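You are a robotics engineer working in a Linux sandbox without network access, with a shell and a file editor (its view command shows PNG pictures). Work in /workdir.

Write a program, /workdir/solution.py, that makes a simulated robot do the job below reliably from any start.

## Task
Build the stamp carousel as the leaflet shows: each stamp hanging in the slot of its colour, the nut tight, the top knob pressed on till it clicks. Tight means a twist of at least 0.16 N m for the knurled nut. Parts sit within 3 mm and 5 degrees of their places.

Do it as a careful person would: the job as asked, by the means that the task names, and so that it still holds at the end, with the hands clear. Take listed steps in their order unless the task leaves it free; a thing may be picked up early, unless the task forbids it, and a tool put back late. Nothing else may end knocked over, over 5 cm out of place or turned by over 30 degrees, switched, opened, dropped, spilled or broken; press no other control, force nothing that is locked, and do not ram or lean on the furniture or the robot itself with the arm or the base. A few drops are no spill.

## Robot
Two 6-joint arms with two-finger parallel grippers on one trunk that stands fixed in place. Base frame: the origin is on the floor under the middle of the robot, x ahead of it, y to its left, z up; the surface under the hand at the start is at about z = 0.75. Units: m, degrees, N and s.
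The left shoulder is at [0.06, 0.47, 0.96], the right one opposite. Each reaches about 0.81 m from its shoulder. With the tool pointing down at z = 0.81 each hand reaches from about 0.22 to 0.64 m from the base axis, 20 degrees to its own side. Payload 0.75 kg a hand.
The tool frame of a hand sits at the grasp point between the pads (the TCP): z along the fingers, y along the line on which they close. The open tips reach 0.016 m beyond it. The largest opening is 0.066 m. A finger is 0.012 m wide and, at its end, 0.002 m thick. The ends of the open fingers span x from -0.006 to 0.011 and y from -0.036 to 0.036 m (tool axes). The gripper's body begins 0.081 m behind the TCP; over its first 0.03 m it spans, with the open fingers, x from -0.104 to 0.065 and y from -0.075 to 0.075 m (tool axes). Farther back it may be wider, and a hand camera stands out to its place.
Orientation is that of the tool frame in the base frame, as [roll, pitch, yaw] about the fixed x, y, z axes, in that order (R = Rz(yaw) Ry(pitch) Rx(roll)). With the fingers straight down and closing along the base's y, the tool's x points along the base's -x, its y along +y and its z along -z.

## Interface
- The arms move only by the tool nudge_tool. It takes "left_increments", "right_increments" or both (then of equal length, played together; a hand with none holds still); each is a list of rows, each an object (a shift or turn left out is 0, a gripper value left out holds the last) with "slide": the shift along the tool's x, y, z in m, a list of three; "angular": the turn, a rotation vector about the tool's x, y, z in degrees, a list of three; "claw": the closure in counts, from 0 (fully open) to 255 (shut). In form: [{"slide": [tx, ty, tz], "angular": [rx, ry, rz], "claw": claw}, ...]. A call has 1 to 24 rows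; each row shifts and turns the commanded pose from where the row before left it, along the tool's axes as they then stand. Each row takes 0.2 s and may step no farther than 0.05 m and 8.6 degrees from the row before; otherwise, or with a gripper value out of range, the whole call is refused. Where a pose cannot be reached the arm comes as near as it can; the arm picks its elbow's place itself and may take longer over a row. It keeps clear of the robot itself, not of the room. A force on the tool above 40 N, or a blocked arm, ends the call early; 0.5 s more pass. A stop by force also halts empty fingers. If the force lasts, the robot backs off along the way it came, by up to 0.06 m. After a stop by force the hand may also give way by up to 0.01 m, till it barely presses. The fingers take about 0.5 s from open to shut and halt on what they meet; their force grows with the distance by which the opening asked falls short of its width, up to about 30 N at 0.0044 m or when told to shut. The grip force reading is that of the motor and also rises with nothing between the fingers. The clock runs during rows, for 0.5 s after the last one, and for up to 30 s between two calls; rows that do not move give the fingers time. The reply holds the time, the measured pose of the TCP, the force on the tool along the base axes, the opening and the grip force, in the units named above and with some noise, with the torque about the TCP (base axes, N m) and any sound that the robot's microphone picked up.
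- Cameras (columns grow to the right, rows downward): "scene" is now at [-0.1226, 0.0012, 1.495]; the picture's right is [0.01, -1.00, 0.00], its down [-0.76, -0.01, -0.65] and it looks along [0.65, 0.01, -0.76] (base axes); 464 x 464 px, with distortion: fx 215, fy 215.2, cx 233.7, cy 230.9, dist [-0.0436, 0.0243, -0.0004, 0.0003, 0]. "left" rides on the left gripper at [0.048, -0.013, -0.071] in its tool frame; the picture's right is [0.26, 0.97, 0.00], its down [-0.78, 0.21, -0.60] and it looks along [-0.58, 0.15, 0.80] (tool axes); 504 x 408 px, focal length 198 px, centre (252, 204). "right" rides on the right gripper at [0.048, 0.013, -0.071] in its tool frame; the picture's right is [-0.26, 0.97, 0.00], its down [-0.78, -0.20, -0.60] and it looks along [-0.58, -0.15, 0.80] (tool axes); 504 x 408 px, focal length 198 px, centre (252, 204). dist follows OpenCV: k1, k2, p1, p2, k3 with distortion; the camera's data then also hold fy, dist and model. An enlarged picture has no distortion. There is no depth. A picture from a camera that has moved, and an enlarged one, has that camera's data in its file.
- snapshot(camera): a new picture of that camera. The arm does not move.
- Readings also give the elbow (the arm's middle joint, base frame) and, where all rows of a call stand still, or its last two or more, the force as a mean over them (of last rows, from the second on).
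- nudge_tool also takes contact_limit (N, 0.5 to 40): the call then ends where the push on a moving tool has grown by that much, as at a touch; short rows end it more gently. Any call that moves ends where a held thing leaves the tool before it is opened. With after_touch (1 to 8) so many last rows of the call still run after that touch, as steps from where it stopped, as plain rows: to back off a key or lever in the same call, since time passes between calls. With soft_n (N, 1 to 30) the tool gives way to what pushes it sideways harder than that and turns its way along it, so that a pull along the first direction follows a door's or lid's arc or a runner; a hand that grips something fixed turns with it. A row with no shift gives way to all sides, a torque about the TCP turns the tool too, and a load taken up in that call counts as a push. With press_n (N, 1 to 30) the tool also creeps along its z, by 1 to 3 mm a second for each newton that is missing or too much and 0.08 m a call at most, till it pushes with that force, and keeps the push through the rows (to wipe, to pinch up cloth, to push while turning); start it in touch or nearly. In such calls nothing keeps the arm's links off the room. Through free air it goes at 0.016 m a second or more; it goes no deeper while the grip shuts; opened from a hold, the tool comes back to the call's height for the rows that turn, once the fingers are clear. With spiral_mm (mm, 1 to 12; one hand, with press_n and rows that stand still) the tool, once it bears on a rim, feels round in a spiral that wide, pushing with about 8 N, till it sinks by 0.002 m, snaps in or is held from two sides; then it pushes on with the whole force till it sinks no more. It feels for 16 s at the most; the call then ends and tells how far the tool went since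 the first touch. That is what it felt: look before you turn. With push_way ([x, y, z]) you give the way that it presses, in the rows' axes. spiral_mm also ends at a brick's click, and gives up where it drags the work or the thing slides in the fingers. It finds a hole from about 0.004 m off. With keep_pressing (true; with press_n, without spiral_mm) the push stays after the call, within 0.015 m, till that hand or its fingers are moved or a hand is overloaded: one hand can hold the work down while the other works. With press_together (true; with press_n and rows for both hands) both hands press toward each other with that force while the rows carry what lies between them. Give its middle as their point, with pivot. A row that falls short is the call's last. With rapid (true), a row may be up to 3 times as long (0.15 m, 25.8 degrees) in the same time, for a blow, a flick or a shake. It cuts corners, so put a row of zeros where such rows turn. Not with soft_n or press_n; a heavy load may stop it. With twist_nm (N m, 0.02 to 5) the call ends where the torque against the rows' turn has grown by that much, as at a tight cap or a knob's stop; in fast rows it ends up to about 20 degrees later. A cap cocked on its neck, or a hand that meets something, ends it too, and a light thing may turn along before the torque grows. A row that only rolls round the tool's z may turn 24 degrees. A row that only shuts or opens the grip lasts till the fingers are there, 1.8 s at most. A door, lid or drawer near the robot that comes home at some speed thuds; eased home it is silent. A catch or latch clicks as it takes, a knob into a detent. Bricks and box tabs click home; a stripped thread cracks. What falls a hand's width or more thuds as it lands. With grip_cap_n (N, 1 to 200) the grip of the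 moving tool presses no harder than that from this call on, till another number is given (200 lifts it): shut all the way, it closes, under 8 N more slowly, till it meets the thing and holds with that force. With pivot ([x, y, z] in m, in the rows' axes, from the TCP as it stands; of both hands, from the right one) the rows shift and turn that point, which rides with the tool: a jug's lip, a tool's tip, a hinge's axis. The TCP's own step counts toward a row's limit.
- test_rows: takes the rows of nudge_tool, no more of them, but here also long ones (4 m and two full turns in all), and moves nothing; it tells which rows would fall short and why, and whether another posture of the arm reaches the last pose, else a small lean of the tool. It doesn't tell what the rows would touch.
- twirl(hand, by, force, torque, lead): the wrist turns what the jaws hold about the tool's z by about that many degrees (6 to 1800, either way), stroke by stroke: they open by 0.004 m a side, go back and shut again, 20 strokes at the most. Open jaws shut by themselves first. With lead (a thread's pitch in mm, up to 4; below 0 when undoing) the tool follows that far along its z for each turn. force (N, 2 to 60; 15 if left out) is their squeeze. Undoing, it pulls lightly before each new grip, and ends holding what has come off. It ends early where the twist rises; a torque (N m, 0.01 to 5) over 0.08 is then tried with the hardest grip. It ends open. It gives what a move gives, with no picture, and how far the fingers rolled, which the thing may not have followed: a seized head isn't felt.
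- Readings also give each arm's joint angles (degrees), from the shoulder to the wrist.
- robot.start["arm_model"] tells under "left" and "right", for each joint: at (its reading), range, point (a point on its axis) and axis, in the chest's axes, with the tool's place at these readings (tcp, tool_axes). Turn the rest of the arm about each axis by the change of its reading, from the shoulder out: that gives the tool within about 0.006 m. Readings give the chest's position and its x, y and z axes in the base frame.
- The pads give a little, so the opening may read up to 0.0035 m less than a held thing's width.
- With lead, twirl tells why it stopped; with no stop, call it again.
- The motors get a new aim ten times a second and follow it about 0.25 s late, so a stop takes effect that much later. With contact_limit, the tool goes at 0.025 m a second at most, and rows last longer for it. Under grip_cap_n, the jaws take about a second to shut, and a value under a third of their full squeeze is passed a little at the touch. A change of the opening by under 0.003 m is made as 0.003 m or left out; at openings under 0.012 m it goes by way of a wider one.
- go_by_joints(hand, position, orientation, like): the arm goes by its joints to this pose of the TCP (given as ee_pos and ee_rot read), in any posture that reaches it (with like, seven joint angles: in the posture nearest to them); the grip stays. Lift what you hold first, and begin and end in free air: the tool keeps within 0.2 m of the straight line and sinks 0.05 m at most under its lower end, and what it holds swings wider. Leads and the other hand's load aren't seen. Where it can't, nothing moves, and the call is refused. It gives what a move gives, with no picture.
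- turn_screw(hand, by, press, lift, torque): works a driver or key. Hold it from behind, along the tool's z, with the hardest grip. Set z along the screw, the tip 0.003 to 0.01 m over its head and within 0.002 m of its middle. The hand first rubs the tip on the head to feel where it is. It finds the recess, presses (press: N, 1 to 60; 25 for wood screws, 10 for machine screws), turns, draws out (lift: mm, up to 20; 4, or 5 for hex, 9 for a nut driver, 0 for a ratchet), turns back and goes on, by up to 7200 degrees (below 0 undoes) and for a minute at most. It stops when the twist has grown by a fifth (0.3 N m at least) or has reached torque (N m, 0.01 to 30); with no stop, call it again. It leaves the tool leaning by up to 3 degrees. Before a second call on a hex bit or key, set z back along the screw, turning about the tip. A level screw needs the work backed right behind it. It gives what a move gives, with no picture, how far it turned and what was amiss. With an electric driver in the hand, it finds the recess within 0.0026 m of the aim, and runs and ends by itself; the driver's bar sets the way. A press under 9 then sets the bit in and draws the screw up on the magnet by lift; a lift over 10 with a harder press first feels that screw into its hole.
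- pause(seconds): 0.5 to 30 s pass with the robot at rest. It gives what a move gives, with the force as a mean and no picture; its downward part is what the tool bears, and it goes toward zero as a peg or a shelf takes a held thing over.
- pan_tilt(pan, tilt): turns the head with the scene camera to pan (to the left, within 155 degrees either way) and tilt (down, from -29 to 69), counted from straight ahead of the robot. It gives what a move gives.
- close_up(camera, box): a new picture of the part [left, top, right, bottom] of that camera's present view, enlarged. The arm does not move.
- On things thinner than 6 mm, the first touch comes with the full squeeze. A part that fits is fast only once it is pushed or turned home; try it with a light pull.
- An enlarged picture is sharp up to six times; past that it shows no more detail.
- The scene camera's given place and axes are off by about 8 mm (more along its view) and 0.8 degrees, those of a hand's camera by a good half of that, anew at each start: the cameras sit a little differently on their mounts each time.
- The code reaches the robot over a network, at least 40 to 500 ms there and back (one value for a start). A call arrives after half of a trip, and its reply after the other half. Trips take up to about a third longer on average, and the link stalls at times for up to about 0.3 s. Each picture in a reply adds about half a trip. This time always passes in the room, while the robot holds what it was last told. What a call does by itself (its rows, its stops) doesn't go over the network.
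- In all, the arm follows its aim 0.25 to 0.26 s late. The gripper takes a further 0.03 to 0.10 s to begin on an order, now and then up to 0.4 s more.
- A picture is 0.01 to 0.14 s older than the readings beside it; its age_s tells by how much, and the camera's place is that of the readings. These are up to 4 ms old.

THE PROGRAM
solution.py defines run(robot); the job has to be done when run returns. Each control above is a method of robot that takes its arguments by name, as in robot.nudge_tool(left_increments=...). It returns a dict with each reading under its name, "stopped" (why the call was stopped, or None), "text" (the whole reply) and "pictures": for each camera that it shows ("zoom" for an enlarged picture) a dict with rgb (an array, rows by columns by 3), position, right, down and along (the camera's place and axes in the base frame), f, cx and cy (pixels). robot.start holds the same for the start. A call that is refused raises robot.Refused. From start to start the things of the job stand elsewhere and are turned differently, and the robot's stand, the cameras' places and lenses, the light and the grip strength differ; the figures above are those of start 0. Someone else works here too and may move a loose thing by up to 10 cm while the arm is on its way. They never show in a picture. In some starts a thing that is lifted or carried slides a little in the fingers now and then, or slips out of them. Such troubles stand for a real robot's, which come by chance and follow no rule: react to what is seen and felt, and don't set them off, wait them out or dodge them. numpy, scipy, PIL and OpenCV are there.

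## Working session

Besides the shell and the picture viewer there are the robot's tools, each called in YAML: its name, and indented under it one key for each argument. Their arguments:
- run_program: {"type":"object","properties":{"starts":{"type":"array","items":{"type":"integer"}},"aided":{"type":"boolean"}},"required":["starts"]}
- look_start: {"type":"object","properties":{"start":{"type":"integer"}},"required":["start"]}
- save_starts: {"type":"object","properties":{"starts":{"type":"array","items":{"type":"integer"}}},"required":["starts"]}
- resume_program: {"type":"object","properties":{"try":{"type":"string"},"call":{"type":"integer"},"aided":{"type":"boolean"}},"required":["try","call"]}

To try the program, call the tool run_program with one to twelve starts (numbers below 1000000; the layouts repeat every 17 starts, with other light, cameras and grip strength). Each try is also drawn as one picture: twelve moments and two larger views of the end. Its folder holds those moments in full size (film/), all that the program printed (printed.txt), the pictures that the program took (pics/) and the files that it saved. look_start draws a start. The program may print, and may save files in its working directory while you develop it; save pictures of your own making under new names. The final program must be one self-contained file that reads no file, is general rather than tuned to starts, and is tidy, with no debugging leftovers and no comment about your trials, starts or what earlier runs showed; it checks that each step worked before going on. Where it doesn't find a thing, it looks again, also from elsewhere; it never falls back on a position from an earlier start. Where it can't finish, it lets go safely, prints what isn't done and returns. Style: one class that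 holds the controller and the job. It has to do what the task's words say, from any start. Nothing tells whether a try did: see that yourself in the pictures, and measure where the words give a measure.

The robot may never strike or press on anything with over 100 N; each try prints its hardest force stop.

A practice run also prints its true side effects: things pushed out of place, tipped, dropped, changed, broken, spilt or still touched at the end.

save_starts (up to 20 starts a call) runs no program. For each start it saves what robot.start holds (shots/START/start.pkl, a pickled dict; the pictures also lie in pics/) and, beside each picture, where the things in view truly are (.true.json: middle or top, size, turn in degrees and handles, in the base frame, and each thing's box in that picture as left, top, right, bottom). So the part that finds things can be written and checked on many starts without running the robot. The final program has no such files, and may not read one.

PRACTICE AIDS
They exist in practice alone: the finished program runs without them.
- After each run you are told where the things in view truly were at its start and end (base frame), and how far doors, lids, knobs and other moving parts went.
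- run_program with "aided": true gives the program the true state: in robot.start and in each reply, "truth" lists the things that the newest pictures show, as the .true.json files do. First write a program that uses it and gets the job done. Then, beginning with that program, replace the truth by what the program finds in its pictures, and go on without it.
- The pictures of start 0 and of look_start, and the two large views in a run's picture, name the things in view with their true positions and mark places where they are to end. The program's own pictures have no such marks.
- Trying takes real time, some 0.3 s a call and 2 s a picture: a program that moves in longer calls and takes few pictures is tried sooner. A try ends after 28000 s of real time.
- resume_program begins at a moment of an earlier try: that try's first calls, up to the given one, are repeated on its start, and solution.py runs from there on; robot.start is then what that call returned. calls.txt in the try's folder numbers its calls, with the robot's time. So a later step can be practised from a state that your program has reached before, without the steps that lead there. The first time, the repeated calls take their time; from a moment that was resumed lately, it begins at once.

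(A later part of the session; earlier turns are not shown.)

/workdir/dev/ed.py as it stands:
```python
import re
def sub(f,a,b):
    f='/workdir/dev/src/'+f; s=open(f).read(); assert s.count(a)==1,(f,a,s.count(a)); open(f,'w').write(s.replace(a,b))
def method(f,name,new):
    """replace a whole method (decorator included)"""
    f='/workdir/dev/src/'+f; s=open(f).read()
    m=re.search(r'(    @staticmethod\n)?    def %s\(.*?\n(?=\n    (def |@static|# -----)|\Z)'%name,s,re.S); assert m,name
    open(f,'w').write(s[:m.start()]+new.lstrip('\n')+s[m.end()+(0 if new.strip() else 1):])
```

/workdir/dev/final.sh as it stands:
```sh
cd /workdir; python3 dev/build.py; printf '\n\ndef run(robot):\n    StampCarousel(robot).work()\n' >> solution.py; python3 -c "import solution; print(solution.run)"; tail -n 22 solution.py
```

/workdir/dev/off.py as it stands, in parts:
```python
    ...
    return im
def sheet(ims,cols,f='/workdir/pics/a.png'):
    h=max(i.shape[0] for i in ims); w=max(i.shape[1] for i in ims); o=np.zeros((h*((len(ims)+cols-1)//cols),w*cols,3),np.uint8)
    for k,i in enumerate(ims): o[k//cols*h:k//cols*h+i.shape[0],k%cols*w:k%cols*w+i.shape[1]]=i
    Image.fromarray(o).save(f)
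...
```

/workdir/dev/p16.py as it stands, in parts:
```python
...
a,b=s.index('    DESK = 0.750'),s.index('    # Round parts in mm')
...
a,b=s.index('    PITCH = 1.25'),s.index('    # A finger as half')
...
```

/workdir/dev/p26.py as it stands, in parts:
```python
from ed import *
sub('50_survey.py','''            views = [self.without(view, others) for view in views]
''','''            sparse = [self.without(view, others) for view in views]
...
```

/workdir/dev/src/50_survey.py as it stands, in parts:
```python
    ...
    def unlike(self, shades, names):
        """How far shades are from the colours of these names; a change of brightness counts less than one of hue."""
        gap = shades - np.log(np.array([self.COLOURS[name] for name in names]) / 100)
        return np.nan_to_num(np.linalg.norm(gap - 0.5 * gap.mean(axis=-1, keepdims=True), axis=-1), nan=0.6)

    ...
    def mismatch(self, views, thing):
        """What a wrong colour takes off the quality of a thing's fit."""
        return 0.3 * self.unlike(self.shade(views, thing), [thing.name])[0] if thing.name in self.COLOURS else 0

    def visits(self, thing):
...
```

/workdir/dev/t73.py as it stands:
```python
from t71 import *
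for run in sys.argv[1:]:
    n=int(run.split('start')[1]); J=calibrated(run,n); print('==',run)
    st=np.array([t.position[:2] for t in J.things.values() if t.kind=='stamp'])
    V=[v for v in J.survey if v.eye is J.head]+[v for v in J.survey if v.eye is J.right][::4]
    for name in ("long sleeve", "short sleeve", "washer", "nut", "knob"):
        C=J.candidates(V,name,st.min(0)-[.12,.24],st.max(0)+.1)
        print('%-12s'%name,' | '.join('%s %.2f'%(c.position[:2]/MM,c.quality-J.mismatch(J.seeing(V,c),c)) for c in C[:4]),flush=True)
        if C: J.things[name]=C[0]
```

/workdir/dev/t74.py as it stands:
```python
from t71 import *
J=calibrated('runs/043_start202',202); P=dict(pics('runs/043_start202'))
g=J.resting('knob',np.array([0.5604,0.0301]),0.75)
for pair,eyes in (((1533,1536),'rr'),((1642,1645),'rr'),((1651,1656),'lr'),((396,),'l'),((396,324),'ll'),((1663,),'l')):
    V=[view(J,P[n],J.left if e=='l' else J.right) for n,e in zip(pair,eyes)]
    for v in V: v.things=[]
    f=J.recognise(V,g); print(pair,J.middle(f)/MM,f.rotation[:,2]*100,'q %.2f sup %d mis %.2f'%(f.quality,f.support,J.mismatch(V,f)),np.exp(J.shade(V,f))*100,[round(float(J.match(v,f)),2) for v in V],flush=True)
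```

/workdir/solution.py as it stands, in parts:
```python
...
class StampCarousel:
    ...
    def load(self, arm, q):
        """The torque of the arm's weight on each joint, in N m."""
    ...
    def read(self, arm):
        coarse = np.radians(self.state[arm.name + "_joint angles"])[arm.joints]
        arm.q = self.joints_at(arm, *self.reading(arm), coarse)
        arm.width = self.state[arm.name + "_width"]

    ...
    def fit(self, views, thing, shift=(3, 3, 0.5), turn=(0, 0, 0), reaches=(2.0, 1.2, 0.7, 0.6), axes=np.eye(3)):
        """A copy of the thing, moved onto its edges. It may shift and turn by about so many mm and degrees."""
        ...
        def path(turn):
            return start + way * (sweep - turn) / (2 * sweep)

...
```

```bash
cd /workdir; cat > dev/p27.py <<'E'
from ed import *
sub('50_survey.py','''        """What a wrong colour takes off the quality of a thing's fit."""
        return 0.3 * self.unlike(self.shade(views, thing), [thing.name])[0] if thing.name in self.COLOURS else 0
''','''        """What a wrong colour takes off the quality of a thing's fit. The black knob cannot look too dark."""
        if thing.name not in self.COLOURS:
            return 0
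        shade = self.shade(views, thing)
        if thing.kind == "knob":
            shade = shade + max(np.log(min(self.COLOURS["knob"]) / 100) - shade.mean(), 0)
        return 0.3 * self.unlike(shade, [thing.name])[0]
''')
E
cd dev && python3 p27.py && cd .. && export OMP_NUM_THREADS=1 OPENBLAS_NUM_THREADS=1; (python3 dev/t74.py > /tmp/a.txt 2>&1 & python3 dev/t73.py runs/040_start168 runs/043_start202 runs/043_start194 | grep -e == -e knob; wait; cat /tmp/a.txt); cp -r dev/src dev/src_bak7; bash dev/final.sh; cp solution.py dev/final_v2.py; python3 -c "import ast;ast.parse(open('solution.py').read())"; wc -l solution.py; awk 'length>120' solution.py | wc -l; diff dev/final_v1.py solution.py
```

```text
== runs/040_start168
knob         [563.   31.2] 0.43 | [ 622.  -501.9] 0.15
== runs/043_start202
knob         [560.4  30.1] 0.35 | [ 660.4 -508.9] 0.25
== runs/043_start194
knob         [ 434.5 -313.1] 0.41
(1533, 1536) [561.6  29.7 763.7] [-11.2  54.3 -83.2] q 0.65 sup 229 mis 0.05 [15.5 13.8 13.3] [0.69, 0.62]
(1642, 1645) [561.3  29.4 764.2] [-10.9  54.  -83.4] q 0.64 sup 228 mis 0.04 [15.4 14.1 13.8] [0.67, 0.62]
(1651, 1656) [561.5  30.8 763.2] [-11.5  54.4 -83.1] q 0.53 sup 291 mis 0.02 [12.2 11.5 11.9] [0.57, 0.5]
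(396,) [560.9  31.4 764. ] [-11.5  54.8 -82.9] q 0.62 sup 150 mis 0.06 [26.6 27.9 31.1] [0.62]
(396, 324) [560.9  31.4 764. ] [-11.6  54.9 -82.8] q 0.59 sup 300 mis 0.02 [19.7 20.9 23.1] [0.61, 0.57]
(1663,) [561.6  30.9 763.1] [-11.5  54.5 -83.1] q 0.75 sup 140 mis 0.04 [17.1 15.4 15.8] [0.75]
2214 lines
<function run at 0x7f9c24f98b80>
    def work(self):
        """Goes through the leaflet's steps, and says which of them are left if one cannot be done."""
        steps = [("find", self.prepare, "parts", 3), ("thread", self.thread, "short sleeve", 7),
                 ("thread", self.thread, "large disc", 7), ("fill", self.fill, "large disc", 1),
                 ("thread", self.thread, "long sleeve", 7), ("thread", self.thread, "small disc", 7),
                 ("fill", self.fill, "small disc", 1), ("thread", self.thread, "washer", 7),
                 ("tighten", self.tighten, "nut", 7), ("press on", self.press_on, "knob", 7)]
        try:
            for _, *step in steps[self.done:]:
                self.attempt(*step)
                self.done += 1
            print("The carousel is built.")
        except self.troubles:
            print("Not done:", "; ".join(f"{verb} the {name}" for verb, _, name, _ in steps[self.done:]))
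        try:
            self.attempt(lambda _: self.recover(), "hands", 3)
        except self.troubles:
            print("The hands could not be put away.")


def run(robot):
    StampCarousel(robot).work()
2218 solution.py
0
101c101
<         self.troubles = (RuntimeError, ValueError, LookupError, cv2.error, robot.Refused)
---
>         self.troubles = (RuntimeError, ValueError, LookupError, AttributeError, TypeError, cv2.error, robot.Refused)
534c534
<         view = Record(eye=eye, rgb=picture["rgb"], maps={}, f=picture["f"],
---
>         view = Record(eye=eye, rgb=picture["rgb"], maps={}, blanks=[], f=picture["f"],
599c599,602
<             view.maps["edges", level] = edges.astype(np.complex64)
---
>             shown = np.ones(edges.shape, np.uint8)
>             for corners in view.blanks:
>                 cv2.fillConvexPoly(shown, np.int32(corners / 2 ** level), 0)
>             view.maps["edges", level] = (edges * shown).astype(np.complex64)
601a605,615
>     def without(self, view, things):
>         """A copy of the view in which the edges of these things do not count."""
>         blanks = []
>         for thing in things:
>             for radius, bottom, top in self.shapes[thing.kind].bulk:
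>                 rings = [self.circle(radius + MM, height, 4 * MM)[0] for height in (bottom - MM, top + MM)]
>                 points = thing.position + np.vstack(rings) @ thing.rotation.T
>                 if np.all((points - view.position) @ view.rotation[:, 2] > 0.03):
>                     blanks.append(cv2.convexHull(self.project(view, points).astype(np.float32)))
>         return Record(**{**vars(view), "maps": {}, "blanks": blanks})
> 
907,908c921,922
<         best = Record(score=-1)
<         for yaw in yaws:
---
>         best = Record(**{**vars(thing), "score": -1})
>         for yaw in yaws if views else ():
1018,1019c1032,1033
<         """The sharpest of the views that have the thing's middle in sight."""
<         middle = self.middle(thing)
---
>         """The sharpest of the views that have the thing's middle in sight, or for the foot its plate."""
>         middle = thing.position if thing.kind == "foot" else self.middle(thing)
1157c1171
<             thing = self.search(self.seeing(scene, thing), thing, 0.04)
---
>             thing = self.search(self.seeing(scene, thing) or scene, thing, 0.05)
1190,1191c1204,1210
<         """What a wrong colour takes off the quality of a thing's fit."""
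<         return 0.3 * self.unlike(self.shade(views, thing), [thing.name])[0] if thing.name in self.COLOURS else 0
---
>         """What a wrong colour takes off the quality of a thing's fit. The black knob cannot look too dark."""
>         if thing.name not in self.COLOURS:
>             return 0
>         shade = self.shade(views, thing)
>         if thing.kind == "knob":
>             shade = shade + max(np.log(min(self.COLOURS["knob"]) / 100) - shade.mean(), 0)
>         return 0.3 * self.unlike(shade, [thing.name])[0]
1203a1223
>             sparse = [self.without(view, others) for view in views]
1207c1227
<                       for place in self.sweep(views, model, low, high, 16, 2 * MM, others)]
---
>                       for place in self.sweep(sparse, model, low, high, 16, 2 * MM, others)]
1212c1232
<                   for place in places]
---
>                   - min(2 * max(place.position[0] - self.back - 0.03, 0), 0.15) for place in places]
1352c1372
<                 if any(map(self.inspect, self.candidates(views, name, low, high, leans)[:3])):
---
>                 if any(map(self.inspect, self.candidates(views, name, low, high, leans)[:5])):
1364c1384
<             if not any(map(self.inspect, places[:3])):
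---
>             if not any(map(self.inspect, places[:5])):
1859a1880,1887
>     def clear_foot(self, disc):
>         """Moves aside what would end up under the disc, and low parts that it would shield from the hands."""
>         foot, rim = self.things["foot"].position, self.DISCS[disc].rim * MM
>         self.make_room(foot, rim + 0.012, disc, self.right)
>         for name in self.SQUAT:
>             if self.things[name].place == "desk" and np.hypot(*(self.things[name].position - foot)[:2]) < rim + 0.055:
>                 self.shift_aside(name, self.right, 8)
> 
1863c1891
<             self.make_room(self.things["foot"].position, (self.DISCS[name].rim + 12) * MM, name, self.right)
---
>             self.clear_foot(name)
```

run_program:
  starts: [219,207,205,206,210,212,213,215,218,208]

```text
start 219: the program ran to its end; ended at 2582 s after 1376 calls; force stops 0; side effects: none; picture: runs/046_start219/film.png
truly, at the start (base frame, m): carousel foot middle [0.514, 0.117, 0.839], turned -89.0 degrees; short sleeve middle [0.338, -0.154, 0.768], turned 33.0 degrees; large slotted disc middle [0.458, 0.459, 0.764], turned -86.0 degrees; knob stamp middle [0.455, -0.213, 0.781], turned -90.0 degrees; knob stamp middle [0.397, -0.045, 0.781], turned -53.0 degrees; knob stamp middle [0.538, -0.194, 0.781], turned -145.0 degrees; knob stamp middle [0.455, -0.101, 0.781], turned 21.0 degrees; knob stamp middle [0.398, -0.251, 0.781], turned 112.0 degrees; knob stamp middle [0.505, -0.037, 0.781], turned -91.0 degrees; long sleeve middle [0.531, -0.352, 0.775], turned 69.0 degrees; small slotted disc middle [0.438, 0.296, 0.764], turned 101.0 degrees; knob stamp middle [0.407, -0.202, 0.781], turned -82.0 degrees; knob stamp middle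 [0.513, -0.101, 0.781], turned -53.0 degrees; knob stamp middle [0.455, -0.045, 0.781], turned -16.0 degrees; knob stamp middle [0.539, -0.279, 0.781], turned -132.0 degrees; knob stamp middle [0.455, -0.157, 0.781], turned 58.0 degrees
truly, at the end (base frame, m): carousel foot middle [0.509, 0.122, 0.839], turned -119.0 degrees; large slotted disc middle [0.509, 0.122, 0.814], turned 142.0 degrees; knob stamp middle [0.462, 0.158, 0.802], turned -80.0 degrees; knob stamp middle [0.453, 0.099, 0.802], turned -6.0 degrees; knob stamp middle [0.5, 0.063, 0.802], turned -13.0 degrees; knob stamp middle [0.516, 0.181, 0.802], turned -84.0 degrees; small slotted disc middle [0.509, 0.122, 0.884], turned -37.0 degrees; knob stamp middle [0.544, 0.095, 0.872], turned 104.0 degrees; knob stamp middle [0.55, 0.139, 0.872], turned -170.0 degrees; knob stamp middle [0.514, 0.166, 0.872], turned -28.0 degrees; knob stamp middle [0.472, 0.148, 0.872], turned -107.0 degrees; knob stamp middle [0.468, 0.104, 0.872], turned 119.0 degrees; knob stamp middle [0.503, 0.077, 0.872], turned -156.0 degrees; thrust collar middle [0.509, 0.122, 0.898], turned 171.0 degrees; knurled nut middle [0.509, 0.122, 0.911], turned -123.0 degrees; top knob middle [0.509, 0.122, 0.932], turned -74.0 degrees
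The carousel is built.

start 207: the program ran to its end; ended at 2648 s after 1364 calls; force stops 1, the hardest at 40 N; side effects: none; picture: runs/046_start207/film.png
truly, at the start (base frame, m): carousel foot middle [0.545, 0.128, 0.839], turned 178.0 degrees; short sleeve middle [0.43, -0.272, 0.773], turned -77.0 degrees; large slotted disc middle [0.429, 0.49, 0.764], turned -87.0 degrees; knob stamp middle [0.463, -0.182, 0.781], turned -90.0 degrees; knob stamp middle [0.404, -0.015, 0.781], turned -53.0 degrees; knob stamp middle [0.539, -0.124, 0.781], turned -156.0 degrees; knob stamp middle [0.463, -0.07, 0.781], turned 21.0 degrees; knob stamp middle [0.417, -0.193, 0.781], turned -112.0 degrees; knob stamp middle [0.52, -0.014, 0.781], turned 95.0 degrees; long sleeve middle [0.515, -0.177, 0.78], turned -130.0 degrees; small slotted disc middle [0.438, 0.324, 0.764], turned -87.0 degrees; knob stamp middle [0.405, -0.127, 0.781], turned -90.0 degrees; knob stamp middle [0.521, -0.07, 0.781], turned -53.0 degrees; knob stamp middle [0.536, -0.243, 0.781], turned -6.0 degrees; knob stamp middle [0.459, -0.133, 0.781], turned -169.0 degrees; knob stamp middle [0.386, -0.257, 0.781], turned -98.0 degrees
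truly, at the end (base frame, m): carousel foot middle [0.544, 0.144, 0.839], turned 110.0 degrees; large slotted disc middle [0.545, 0.144, 0.814], turned -130.0 degrees; knob stamp middle [0.506, 0.097, 0.802], turned 65.0 degrees; knob stamp middle [0.565, 0.087, 0.802], turned 145.0 degrees; knob stamp middle [0.525, 0.201, 0.802], turned -158.0 degrees; knob stamp middle [0.486, 0.154, 0.802], turned 163.0 degrees; small slotted disc middle [0.545, 0.143, 0.884], turned 105.0 degrees; knob stamp middle [0.533, 0.186, 0.872], turned -140.0 degrees; knob stamp middle [0.502, 0.154, 0.872], turned -40.0 degrees; knob stamp middle [0.513, 0.112, 0.872], turned 79.0 degrees; knob stamp middle [0.557, 0.101, 0.872], turned -40.0 degrees; knob stamp middle [0.589, 0.132, 0.872], turned 101.0 degrees; knob stamp middle [0.577, 0.175, 0.872], turned 51.0 degrees; thrust collar middle [0.545, 0.143, 0.898], turned 77.0 degrees; knurled nut middle [0.544, 0.144, 0.911], turned -67.0 degrees; top knob middle [0.544, 0.144, 0.932], turned -115.0 degrees
Trouble: the green is not where it was.
Trouble: the left arm stopped: stopped in row 3 (left hand): the force on the tool passed its limit at 40 N (the readings are from after the stop); the commanded pose is now the measured one.
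The carousel is built.

start 205: the program ran to its end; ended at 2395 s after 1086 calls; force stops 0; side effects: none; picture: runs/046_start205/film.png
truly, at the start (base frame, m): carousel foot middle [0.471, 0.059, 0.839], turned -178.0 degrees; short sleeve middle [0.39, -0.346, 0.773], turned 14.0 degrees; large slotted disc middle [0.469, 0.43, 0.764], turned 25.0 degrees; knob stamp middle [0.459, -0.221, 0.781], turned 89.0 degrees; knob stamp middle [0.391, -0.094, 0.781], turned 165.0 degrees; knob stamp middle [0.528, -0.202, 0.781], turned -17.0 degrees; knob stamp middle [0.383, -0.304, 0.781], turned 165.0 degrees; knob stamp middle [0.412, -0.256, 0.781], turned 57.0 degrees; knob stamp middle [0.47, -0.15, 0.781], turned 131.0 degrees; long sleeve middle [0.479, -0.401, 0.775], turned -141.0 degrees; small slotted disc middle [0.474, 0.259, 0.764], turned -85.0 degrees; knob stamp middle [0.412, -0.2, 0.781], turned -91.0 degrees; knob stamp middle [0.529, -0.146, 0.781], turned -54.0 degrees; knob stamp middle [0.472, -0.089, 0.781], turned -17.0 degrees; knob stamp middle [0.512, -0.266, 0.781], turned 166.0 degrees; knob stamp middle [0.349, -0.188, 0.776], turned -136.0 degrees
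truly, at the end (base frame, m): carousel foot middle [0.463, 0.061, 0.839], turned 145.0 degrees; large slotted disc middle [0.464, 0.061, 0.814], turned -138.0 degrees; knob stamp middle [0.42, 0.021, 0.802], turned 53.0 degrees; knob stamp middle [0.476, 0.003, 0.802], turned -174.0 degrees; knob stamp middle [0.452, 0.12, 0.802], turned -86.0 degrees; knob stamp middle [0.407, 0.079, 0.802], turned 110.0 degrees; small slotted disc middle [0.464, 0.061, 0.884], turned -79.0 degrees; knob stamp middle [0.473, 0.017, 0.872], turned 5.0 degrees; knob stamp middle [0.507, 0.046, 0.872], turned 113.0 degrees; knob stamp middle [0.498, 0.09, 0.872], turned -165.0 degrees; knob stamp middle [0.455, 0.105, 0.872], turned 96.0 degrees; knob stamp middle [0.422, 0.075, 0.872], turned -162.0 degrees; knob stamp middle [0.431, 0.031, 0.872], turned 63.0 degrees; thrust collar middle [0.463, 0.061, 0.898], turned -123.0 degrees; knurled nut middle [0.463, 0.061, 0.911], turned -153.0 degrees; top knob middle [0.463, 0.061, 0.932], turned 109.0 degrees
Trouble: the red is not where it was.
The carousel is built.

start 206: the program ran to its end; ended at 2021 s after 1110 calls; force stops 1, the hardest at 40 N; side effects: none; picture: runs/046_start206/film.png
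truly, at the start (base frame, m): carousel foot middle [0.48, 0.023, 0.839], turned -78.0 degrees; short sleeve middle [0.328, -0.097, 0.768], turned 55.0 degrees; large slotted disc middle [0.401, 0.374, 0.764], turned -90.0 degrees; knob stamp middle [0.472, -0.343, 0.781], turned 39.0 degrees; knob stamp middle [0.352, -0.166, 0.781], turned -20.0 degrees; knob stamp middle [0.411, -0.339, 0.781], turned 80.0 degrees; knob stamp middle [0.427, -0.107, 0.776], turned 78.0 degrees; knob stamp middle [0.359, -0.326, 0.781], turned 56.0 degrees; knob stamp middle [0.426, -0.217, 0.781], turned 145.0 degrees; long sleeve middle [0.386, -0.384, 0.78], turned -3.0 degrees; small slotted disc middle [0.401, 0.207, 0.764], turned -90.0 degrees; knob stamp middle [0.361, -0.27, 0.781], turned -92.0 degrees; knob stamp middle [0.497, -0.241, 0.781], turned -72.0 degrees; knob stamp middle [0.423, -0.16, 0.781], turned -18.0 degrees; knob stamp middle [0.489, -0.439, 0.781], turned -165.0 degrees; knob stamp middle [0.419, -0.272, 0.781], turned 56.0 degrees
truly, at the end (base frame, m): carousel foot middle [0.463, 0.026, 0.839], turned -112.0 degrees; large slotted disc middle [0.464, 0.026, 0.814], turned -15.0 degrees; knob stamp middle [0.449, 0.084, 0.802], turned 16.0 degrees; knob stamp middle [0.406, 0.041, 0.802], turned 51.0 degrees; knob stamp middle [0.422, -0.017, 0.802], turned 43.0 degrees; knob stamp middle [0.479, -0.031, 0.802], turned 180.0 degrees; small slotted disc middle [0.464, 0.026, 0.884], turned -14.0 degrees; knob stamp middle [0.508, 0.016, 0.872], turned 73.0 degrees; knob stamp middle [0.495, 0.058, 0.872], turned 157.0 degrees; knob stamp middle [0.452, 0.069, 0.872], turned -101.0 degrees; knob stamp middle [0.421, 0.036, 0.872], turned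 -149.0 degrees; knob stamp middle [0.433, -0.006, 0.872], turned 41.0 degrees; knob stamp middle [0.477, -0.016, 0.872], turned -167.0 degrees; thrust collar middle [0.464, 0.026, 0.898], turned -120.0 degrees; knurled nut middle [0.463, 0.026, 0.911], turned 166.0 degrees; top knob middle [0.463, 0.026, 0.932], turned 175.0 degrees
Trouble: the orange is not where it was.
Trouble: the right arm stopped: stopped in row 4 (right hand): the force on the tool passed its limit at 40 N (the readings are from after the stop); the commanded pose is now the measured one.
The carousel is built.

start 210: the program ran to its end; ended at 2133 s after 1063 calls; force stops 0; side effects: none; picture: runs/046_start210/film.png
truly, at the start (base frame, m): carousel foot middle [0.506, 0.06, 0.839], turned -98.0 degrees; short sleeve middle [0.459, -0.311, 0.773], turned 177.0 degrees; large slotted disc middle [0.492, 0.411, 0.764], turned -101.0 degrees; knob stamp middle [0.532, -0.378, 0.781], turned -79.0 degrees; knob stamp middle [0.393, -0.104, 0.781], turned -52.0 degrees; knob stamp middle [0.456, -0.213, 0.781], turned -120.0 degrees; knob stamp middle [0.452, -0.159, 0.781], turned 22.0 degrees; knob stamp middle [0.389, -0.252, 0.781], turned -104.0 degrees; knob stamp middle [0.509, -0.103, 0.781], turned 96.0 degrees; long sleeve middle [0.476, -0.366, 0.78], turned -131.0 degrees; small slotted disc middle [0.421, 0.248, 0.764], turned -161.0 degrees; knob stamp middle [0.342, -0.052, 0.776], turned -174.0 degrees; knob stamp middle [0.51, -0.159, 0.781], turned -52.0 degrees; knob stamp middle [0.413, -0.325, 0.781], turned 105.0 degrees; knob stamp middle [0.511, -0.271, 0.781], turned 22.0 degrees; knob stamp middle [0.567, -0.055, 0.776], turned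 -71.0 degrees
truly, at the end (base frame, m): carousel foot middle [0.494, 0.06, 0.839], turned -119.0 degrees; large slotted disc middle [0.494, 0.06, 0.814], turned -61.0 degrees; knob stamp middle [0.525, 0.007, 0.802], turned 63.0 degrees; knob stamp middle [0.525, 0.113, 0.802], turned 127.0 degrees; knob stamp middle [0.465, 0.112, 0.802], turned -45.0 degrees; knob stamp middle [0.434, 0.061, 0.802], turned -106.0 degrees; knob stamp middle [0.463, 0.01, 0.802], turned 83.0 degrees; small slotted disc middle [0.494, 0.06, 0.884], turned 55.0 degrees; knob stamp middle [0.52, 0.096, 0.872], turned -26.0 degrees; knob stamp middle [0.476, 0.1, 0.872], turned 178.0 degrees; knob stamp middle [0.449, 0.065, 0.872], turned 114.0 degrees; knob stamp middle [0.469, 0.023, 0.872], turned 22.0 degrees; knob stamp middle [0.514, 0.02, 0.872], turned -23.0 degrees; knob stamp middle [0.539, 0.057, 0.872], turned -159.0 degrees; thrust collar middle [0.494, 0.06, 0.898], turned 143.0 degrees; knurled nut middle [0.494, 0.06, 0.911], turned -114.0 degrees
The carousel is built.

start 212: the program ran to its end; ended at 1918 s after 1024 calls; force stops 0; side effects: none; picture: runs/046_start212/film.png
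truly, at the start (base frame, m): carousel foot middle [0.461, 0.156, 0.839], turned -88.0 degrees; short sleeve middle [0.291, -0.043, 0.768], turned -158.0 degrees; large slotted disc middle [0.395, 0.504, 0.764], turned -77.0 degrees; knob stamp middle [0.523, 0.048, 0.776], turned -180.0 degrees; knob stamp middle [0.347, 0.005, 0.781], turned -53.0 degrees; knob stamp middle [0.409, -0.106, 0.781], turned 129.0 degrees; knob stamp middle [0.403, 0.059, 0.776], turned 180.0 degrees; knob stamp middle [0.347, -0.163, 0.781], turned 58.0 degrees; knob stamp middle [0.463, 0.005, 0.781], turned 95.0 degrees; long sleeve middle [0.478, -0.303, 0.775], turned -113.0 degrees; small slotted disc middle [0.433, 0.341, 0.764], turned -77.0 degrees; knob stamp middle [0.393, -0.053, 0.781], turned -167.0 degrees; knob stamp middle [0.482, -0.262, 0.781], turned -81.0 degrees; knob stamp middle [0.405, 0.005, 0.781], turned -16.0 degrees; knob stamp middle [0.479, -0.168, 0.781], turned -127.0 degrees; knob stamp middle [0.414, -0.17, 0.781], turned 66.0 degrees
truly, at the end (base frame, m): carousel foot middle [0.461, 0.157, 0.839], turned -89.0 degrees; large slotted disc middle [0.461, 0.156, 0.814], turned 171.0 degrees; knob stamp middle [0.402, 0.165, 0.802], turned 174.0 degrees; knob stamp middle [0.423, 0.109, 0.802], turned 24.0 degrees; knob stamp middle [0.483, 0.101, 0.802], turned -70.0 degrees; knob stamp middle [0.439, 0.212, 0.802], turned 112.0 degrees; small slotted disc middle [0.461, 0.156, 0.884], turned 170.0 degrees; knob stamp middle [0.417, 0.163, 0.872], turned -151.0 degrees; knob stamp middle [0.433, 0.121, 0.872], turned 28.0 degrees; knob stamp middle [0.476, 0.114, 0.872], turned 111.0 degrees; knob stamp middle [0.506, 0.147, 0.872], turned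 88.0 degrees; knob stamp middle [0.491, 0.191, 0.872], turned -20.0 degrees; knob stamp middle [0.446, 0.198, 0.872], turned 164.0 degrees; thrust collar middle [0.461, 0.156, 0.898], turned -53.0 degrees; knurled nut middle [0.461, 0.157, 0.911], turned 18.0 degrees; top knob middle [0.461, 0.157, 0.932], turned -154.0 degrees
The carousel is built.

start 213: the program ran to its end; ended at 2696 s after 1279 calls; force stops 0; side effects: none; picture: runs/046_start213/film.png
truly, at the start (base frame, m): carousel foot middle [0.504, 0.086, 0.839], turned -106.0 degrees; short sleeve middle [0.545, -0.313, 0.773], turned -34.0 degrees; large slotted disc middle [0.444, 0.447, 0.764], turned -163.0 degrees; knob stamp middle [0.455, -0.213, 0.781], turned -90.0 degrees; knob stamp middle [0.52, -0.043, 0.781], turned 22.0 degrees; knob stamp middle [0.513, -0.157, 0.781], turned -16.0 degrees; knob stamp middle [0.537, -0.267, 0.781], turned -44.0 degrees; knob stamp middle [0.397, -0.213, 0.781], turned 58.0 degrees; knob stamp middle [0.331, -0.165, 0.776], turned 157.0 degrees; long sleeve middle [0.464, -0.26, 0.78], turned -151.0 degrees; small slotted disc middle [0.43, 0.278, 0.764], turned -89.0 degrees; knob stamp middle [0.397, -0.157, 0.781], turned -90.0 degrees; knob stamp middle [0.513, -0.101, 0.781], turned -53.0 degrees; knob stamp middle [0.447, -0.029, 0.781], turned 82.0 degrees; knob stamp middle [0.513, -0.213, 0.781], turned 21.0 degrees; knob stamp middle [0.453, -0.096, 0.781], turned 0.0 degrees
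truly, at the end (base frame, m): carousel foot middle [0.495, 0.092, 0.839], turned -126.0 degrees; large slotted disc middle [0.495, 0.092, 0.814], turned -27.0 degrees; knob stamp middle [0.493, 0.152, 0.802], turned -70.0 degrees; knob stamp middle [0.442, 0.12, 0.802], turned -62.0 degrees; knob stamp middle [0.445, 0.059, 0.802], turned 53.0 degrees; knob stamp middle [0.5, 0.032, 0.802], turned -8.0 degrees; small slotted disc middle [0.495, 0.092, 0.884], turned 148.0 degrees; knob stamp middle [0.457, 0.114, 0.872], turned -77.0 degrees; knob stamp middle [0.455, 0.071, 0.872], turned 22.0 degrees; knob stamp middle [0.493, 0.047, 0.872], turned 147.0 degrees; knob stamp middle [0.533, 0.069, 0.872], turned -136.0 degrees; knob stamp middle [0.535, 0.113, 0.872], turned -108.0 degrees; knob stamp middle [0.496, 0.136, 0.872], turned 96.0 degrees; thrust collar middle [0.494, 0.092, 0.898], turned 131.0 degrees; knurled nut middle [0.495, 0.092, 0.911], turned 17.0 degrees; top knob middle [0.495, 0.092, 0.932], turned -147.0 degrees
The carousel is built.

start 215: the program ran to its end; ended at 1913 s after 1051 calls; force stops 0; side effects: none; picture: runs/046_start215/film.png
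truly, at the start (base frame, m): carousel foot middle [0.392, 0.121, 0.839], turned 160.0 degrees; short sleeve middle [0.238, -0.343, 0.768], turned -75.0 degrees; large slotted disc middle [0.426, 0.514, 0.764], turned 8.0 degrees; knob stamp middle [0.355, -0.213, 0.781], turned -90.0 degrees; knob stamp middle [0.273, -0.299, 0.781], turned -17.0 degrees; knob stamp middle [0.425, -0.157, 0.781], turned 78.0 degrees; knob stamp middle [0.355, -0.101, 0.781], turned 21.0 degrees; knob stamp middle [0.306, -0.237, 0.781], turned -41.0 degrees; knob stamp middle [0.413, -0.045, 0.781], turned 95.0 degrees; long sleeve middle [0.472, -0.212, 0.775], turned -109.0 degrees; small slotted disc middle [0.398, 0.344, 0.764], turned -91.0 degrees; knob stamp middle [0.297, -0.157, 0.781], turned -90.0 degrees; knob stamp middle [0.413, -0.101, 0.781], turned -53.0 degrees; knob stamp middle [0.355, -0.045, 0.781], turned -16.0 degrees; knob stamp middle [0.413, -0.213, 0.781], turned 21.0 degrees; knob stamp middle [0.282, 0.008, 0.776], turned -167.0 degrees
truly, at the end (base frame, m): carousel foot middle [0.39, 0.122, 0.839], turned 153.0 degrees; large slotted disc middle [0.39, 0.123, 0.814], turned 25.0 degrees; knob stamp middle [0.396, 0.182, 0.802], turned -118.0 degrees; knob stamp middle [0.342, 0.157, 0.802], turned 33.0 degrees; knob stamp middle [0.336, 0.098, 0.802], turned 25.0 degrees; knob stamp middle [0.386, 0.063, 0.802], turned 28.0 degrees; small slotted disc middle [0.39, 0.123, 0.884], turned -32.0 degrees; knob stamp middle [0.429, 0.099, 0.872], turned 37.0 degrees; knob stamp middle [0.431, 0.145, 0.872], turned 141.0 degrees; knob stamp middle [0.392, 0.168, 0.872], turned -132.0 degrees; knob stamp middle [0.352, 0.147, 0.872], turned -13.0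 degrees; knob stamp middle [0.35, 0.102, 0.872], turned -176.0 degrees; knob stamp middle [0.388, 0.079, 0.872], turned -60.0 degrees; thrust collar middle [0.39, 0.123, 0.898], turned 178.0 degrees; knurled nut middle [0.39, 0.122, 0.911], turned -98.0 degrees; top knob middle [0.39, 0.122, 0.932], turned -123.0 degrees
Trouble: the blue is not where it was.
The carousel is built.

start 218: the program ran to its end; ended at 2303 s after 1168 calls; force stops 0; side effects: none; picture: runs/046_start218/film.png
truly, at the start (base frame, m): carousel foot middle [0.539, 0.21, 0.839], turned 158.0 degrees; short sleeve middle [0.439, -0.251, 0.768], turned 156.0 degrees; large slotted disc middle [0.476, 0.587, 0.764], turned -81.0 degrees; knob stamp middle [0.455, -0.113, 0.781], turned -90.0 degrees; knob stamp middle [0.579, 0.031, 0.776], turned 89.0 degrees; knob stamp middle [0.513, -0.057, 0.781], turned -16.0 degrees; knob stamp middle [0.459, 0.017, 0.781], turned -136.0 degrees; knob stamp middle [0.343, -0.253, 0.776], turned 132.0 degrees; knob stamp middle [0.513, 0.055, 0.781], turned 95.0 degrees; long sleeve middle [0.339, -0.204, 0.775], turned 109.0 degrees; small slotted disc middle [0.474, 0.428, 0.764], turned -161.0 degrees; knob stamp middle [0.397, -0.057, 0.781], turned -90.0 degrees; knob stamp middle [0.513, -0.001, 0.781], turned -53.0 degrees; knob stamp middle [0.457, 0.069, 0.781], turned -13.0 degrees; knob stamp middle [0.45, -0.192, 0.781], turned -27.0 degrees; knob stamp middle [0.455, -0.057, 0.781], turned 58.0 degrees
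truly, at the end (base frame, m): carousel foot middle [0.537, 0.214, 0.839], turned 155.0 degrees; large slotted disc middle [0.537, 0.213, 0.814], turned -63.0 degrees; knob stamp middle [0.565, 0.16, 0.802], turned 125.0 degrees; knob stamp middle [0.511, 0.266, 0.802], turned -117.0 degrees; knob stamp middle [0.478, 0.217, 0.802], turned 165.0 degrees; knob stamp middle [0.505, 0.163, 0.802], turned -133.0 degrees; small slotted disc middle [0.537, 0.213, 0.884], turned -121.0 degrees; knob stamp middle [0.514, 0.175, 0.872], turned 58.0 degrees; knob stamp middle [0.558, 0.174, 0.872], turned 144.0 degrees; knob stamp middle [0.582, 0.212, 0.872], turned -119.0 degrees; knob stamp middle [0.561, 0.251, 0.872], turned -47.0 degrees; knob stamp middle [0.517, 0.253, 0.872], turned 81.0 degrees; knob stamp middle [0.493, 0.214, 0.872], turned -65.0 degrees; thrust collar middle [0.537, 0.213, 0.898], turned 66.0 degrees; knurled nut middle [0.537, 0.214, 0.911], turned -95.0 degrees; top knob middle [0.537, 0.214, 0.932], turned 91.0 degrees
Trouble: the small disc is not where it was.
The carousel is built.

start 208: the program ran to its end; ended at 2400 s after 1295 calls; force stops 0; side effects: none; picture: runs/046_start208/film.png
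truly, at the start (base frame, m): carousel foot middle [0.495, 0.117, 0.839], turned 176.0 degrees; short sleeve middle [0.534, -0.265, 0.773], turned 95.0 degrees; large slotted disc middle [0.5, 0.479, 0.764], turned -95.0 degrees; knob stamp middle [0.493, -0.302, 0.781], turned -169.0 degrees; knob stamp middle [0.397, -0.045, 0.781], turned -53.0 degrees; knob stamp middle [0.513, -0.157, 0.781], turned -16.0 degrees; knob stamp middle [0.455, -0.101, 0.781], turned 21.0 degrees; knob stamp middle [0.405, -0.259, 0.781], turned 154.0 degrees; knob stamp middle [0.509, 0.008, 0.776], turned -33.0 degrees; long sleeve middle [0.455, -0.27, 0.78], turned -90.0 degrees; small slotted disc middle [0.485, 0.313, 0.764], turned -95.0 degrees; knob stamp middle [0.397, -0.157, 0.781], turned -90.0 degrees; knob stamp middle [0.511, -0.07, 0.781], turned 176.0 degrees; knob stamp middle [0.455, -0.045, 0.781], turned -16.0 degrees; knob stamp middle [0.513, -0.213, 0.781], turned 21.0 degrees; knob stamp middle [0.455, -0.157, 0.781], turned 58.0 degrees
truly, at the end (base frame, m): carousel foot middle [0.49, 0.12, 0.839], turned 168.0 degrees; large slotted disc middle [0.491, 0.12, 0.814], turned -77.0 degrees; knob stamp middle [0.505, 0.061, 0.802], turned 65.0 degrees; knob stamp middle [0.477, 0.179, 0.802], turned 52.0 degrees; knob stamp middle [0.432, 0.138, 0.802], turned -169.0 degrees; knob stamp middle [0.447, 0.078, 0.802], turned 104.0 degrees; small slotted disc middle [0.49, 0.119, 0.884], turned 163.0 degrees; knob stamp middle [0.448, 0.132, 0.872], turned -62.0 degrees; knob stamp middle [0.458, 0.089, 0.872], turned -95.0 degrees; knob stamp middle [0.499, 0.076, 0.872], turned 103.0 degrees; knob stamp middle [0.533, 0.106, 0.872], turned -120.0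 degrees; knob stamp middle [0.524, 0.15, 0.872], turned -30.0 degrees; knob stamp middle [0.48, 0.163, 0.872], turned 110.0 degrees; thrust collar middle [0.49, 0.12, 0.898], turned -151.0 degrees; knurled nut middle [0.49, 0.12, 0.911], turned -57.0 degrees; top knob middle [0.49, 0.12, 0.932], turned -137.0 degrees
The carousel is built.
```

```bash
cd /workdir; cmp solution.py runs/046_start219/solution.py && echo same; ls runs/046_start210/film; cat > dev/t75.py <<'E'
import json,glob,os,cv2,numpy as np
ends={219:(.509,.122),207:(.544,.144),205:(.463,.061),206:(.463,.026),210:(.494,.06),212:(.461,.157),213:(.495,.092),215:(.39,.122),218:(.537,.214),208:(.49,.12)}
tiles=[]
for s,(x,y) in ends.items():
    L=sorted(glob.glob(f'runs/046_start{s}/pics/*_zoom.json'),key=lambda f:int(os.path.basename(f).split('_')[0]))
    S=[f for f in L if json.load(open(f))['position'][2]>1.4][-1]
    c=json.load(open(S)); im=cv2.imread(S[:-5]+'.png'); R=np.array([c['right'],c['down'],c['along']]); l=R@(np.array([x,y,.84])-c['position'])
    u,v=c['cx']+c['f']*l[0]/l[2],c['cy']+c['f']*l[1]/l[2]
    t=cv2.resize(cv2.getRectSubPix(im,(240,280),(u,v-5)),None,fx=1.6,fy=1.6,interpolation=cv2.INTER_CUBIC)
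    t=(255*(t/255.)**0.7).astype(np.uint8); cv2.putText(t,f'{s} pic {os.path.basename(S)[:4]} of {os.path.basename(L[-1])[:4]}',(5,20),0,0.6,(0,255,255),2); tiles.append(t)
cv2.imwrite('pics/ends046.png',np.vstack([np.hstack(tiles[:5]),np.hstack(tiles[5:])]))
E
python3 dev/t75.py
```

```text
same
00_0s.png
01_57s.png
02_109s.png
03_191s.png
04_307s.png
05_474s.png
06_767s.png
07_945s.png
08_1165s.png
09_1440s.png
10_1773s.png
11_2133s.png
```

View /workdir/pics/ends046.png

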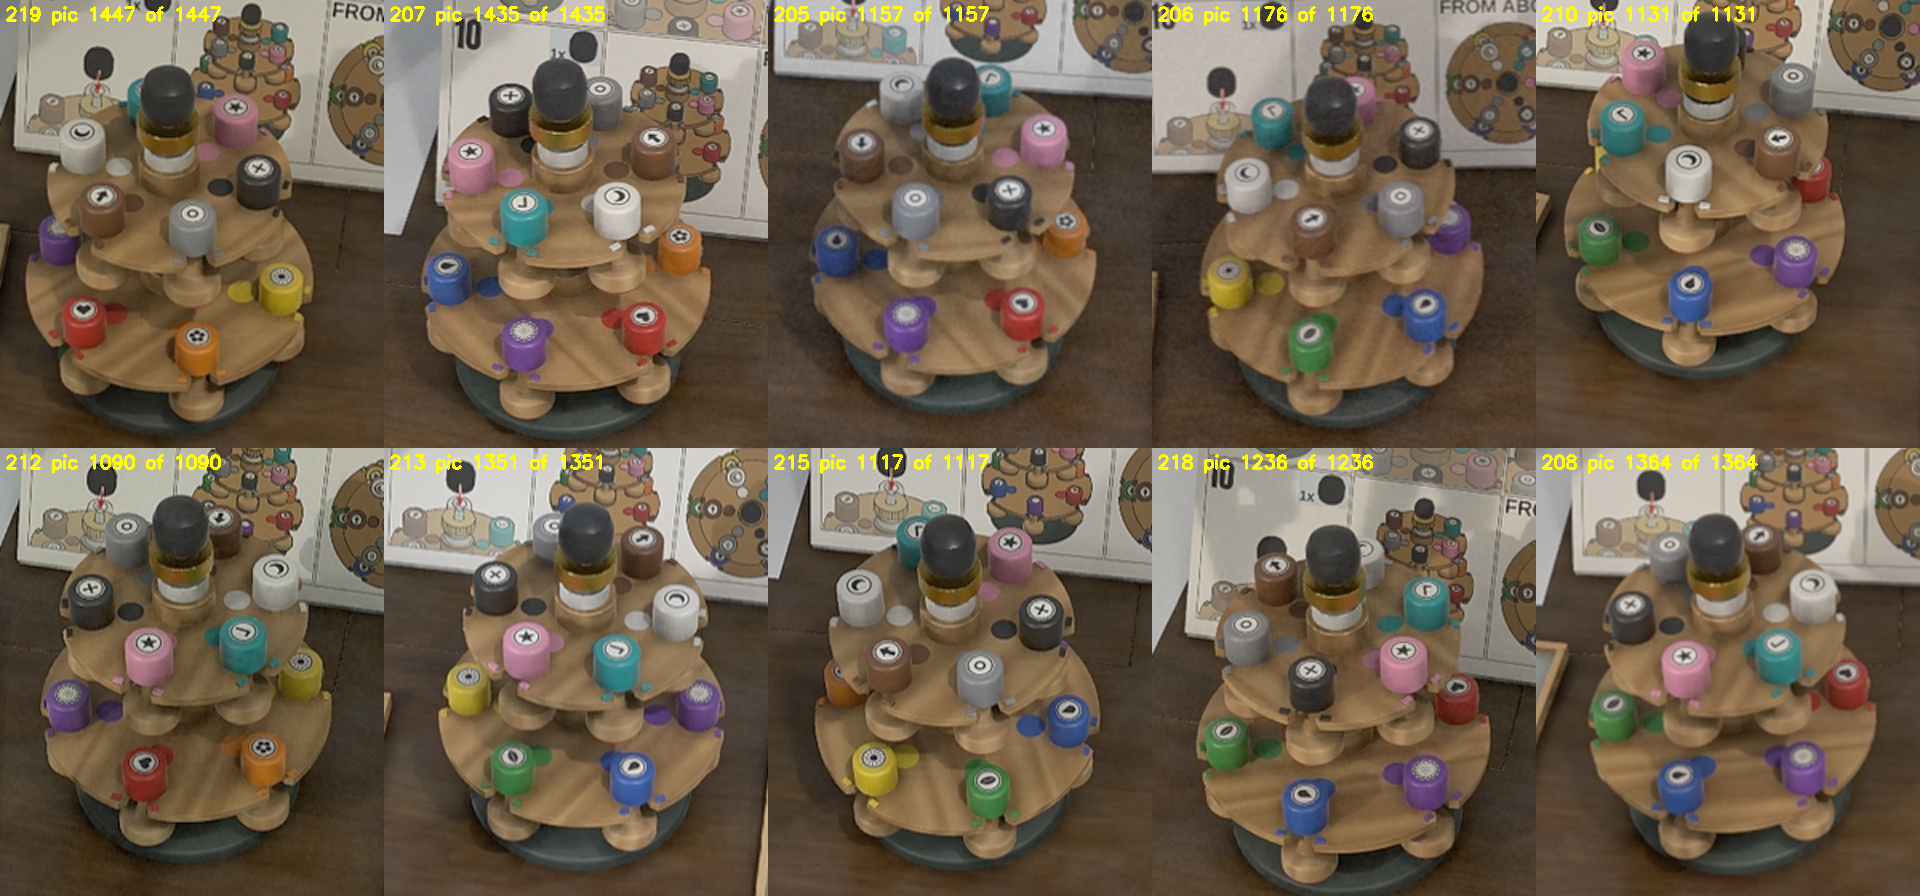

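```bash
cd /workdir; for s in 207 206 205 215 218; do echo == $s; grep -n -i -v -e 'nudge_tool$' -e 'close_up$' -e 'snapshot$' runs/046_start$s/calls.txt | cut -c1-200; done; cat > dev/t76.py <<'E'
import json,glob,os,cv2,numpy as np,sys
def L(s): return sorted(glob.glob(f'runs/046_start{s}/pics/*_zoom.json'),key=lambda f:int(os.path.basename(f).split('_')[0]))
def calls(s): return [l.split() for l in open(f'runs/046_start{s}/calls.txt')]
def pic_of_call(s):
    C=[int(c[0]) for c in calls(s) if c[3]=='close_up']; P=L(s); assert len(C)==len(P),(len(C),len(P)); return dict(zip(C,P))
if __name__=='__main__':
  for s in (207,206,205,215,218):
    P=pic_of_call(s); ks=sorted(P); sc=[k for k in ks if json.load(open(P[k]))['position'][2]>1.4]
    runs=[k for k in sc if k+1 in sc and k-1 not in sc and k>20]
    print(s,'scans at calls',runs,'anchors',[int(c[0]) for c in calls(s) if c[3]=='go_by_joints'])
E
python3 dev/t76.py
```

```text
== 207
1:1 0.8 s go_by_joints
2:2 1.8 s go_by_joints
1354:1354 2627.4 s go_by_joints
== 206
1:1 0.8 s go_by_joints
2:2 1.6 s go_by_joints
1100:1100 1998.8 s go_by_joints
== 205
1:1 1.0 s go_by_joints
2:2 2.2 s go_by_joints
== 215
1:1 0.8 s go_by_joints
2:2 1.6 s go_by_joints
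== 218
1:1 0.9 s go_by_joints
2:2 1.8 s go_by_joints
207 scans at calls [378] anchors [1, 2, 1354]
206 scans at calls [220] anchors [1, 2, 1100]
205 scans at calls [316] anchors [1, 2]
215 scans at calls [342] anchors [1, 2]
218 scans at calls [507] anchors [1, 2]
```

```bash
cd /workdir; sed -n '1346,1364p' runs/046_start207/calls.txt | tr '\n' ';'; echo; sed -n '1090,1110p' runs/046_start206/calls.txt | tr '\n' ';'; cat > dev/t77.py <<'E'
from t76 import *
rows=[]
for s,k in ((207,378),(206,220),(205,316),(215,342),(218,507)):
    P=pic_of_call(s); ks=sorted(P); i=ks.index(k); sel=ks[i-5:i]+[ks[i+3]]
    T=[]
    for c in sel:
        t=cv2.resize(cv2.imread(P[c][:-5]+'.png'),(320,270)); cv2.putText(t,f'{s} call {c}',(5,20),0,0.6,(0,255,255),2); T.append(t)
    rows.append(np.hstack(T))
cv2.imwrite('pics/a.png',np.vstack(rows))
E
python3 dev/t77.py
```

```text
1346 2615.4 s nudge_tool;1347 2615.6 s close_up;1348 2618.3 s nudge_tool;1349 2620.1 s nudge_tool;1350 2621.8 s nudge_tool;1351 2623.5 s nudge_tool;1352 2625.3 s nudge_tool;1353 2626.5 s nudge_tool;1354 2627.4 s go_by_joints;1355 2628.5 s nudge_tool;1356 2629.8 s nudge_tool;1357 2631.9 s nudge_tool;1358 2636.8 s nudge_tool;1359 2637.1 s close_up;1360 2638.5 s nudge_tool;1361 2643.1 s nudge_tool;1362 2643.2 s close_up;1363 2647.7 s nudge_tool;1364 2647.9 s close_up;
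1090 1982.2 s nudge_tool;1091 1984.2 s nudge_tool;1092 1986.2 s nudge_tool;1093 1989.1 s nudge_tool;1094 1989.2 s close_up;1095 1991.8 s nudge_tool;1096 1993.4 s nudge_tool;1097 1995.1 s nudge_tool;1098 1996.7 s nudge_tool;1099 1998.0 s nudge_tool;1100 1998.8 s go_by_joints;1101 1999.8 s nudge_tool;1102 2000.9 s nudge_tool;1103 2003.1 s nudge_tool;1104 2008.6 s nudge_tool;1105 2008.8 s close_up;1106 2010.2 s nudge_tool;1107 2015.2 s nudge_tool;1108 2015.4 s close_up;1109 2020.4 s nudge_tool;1110 2020.5 s close_up;
```

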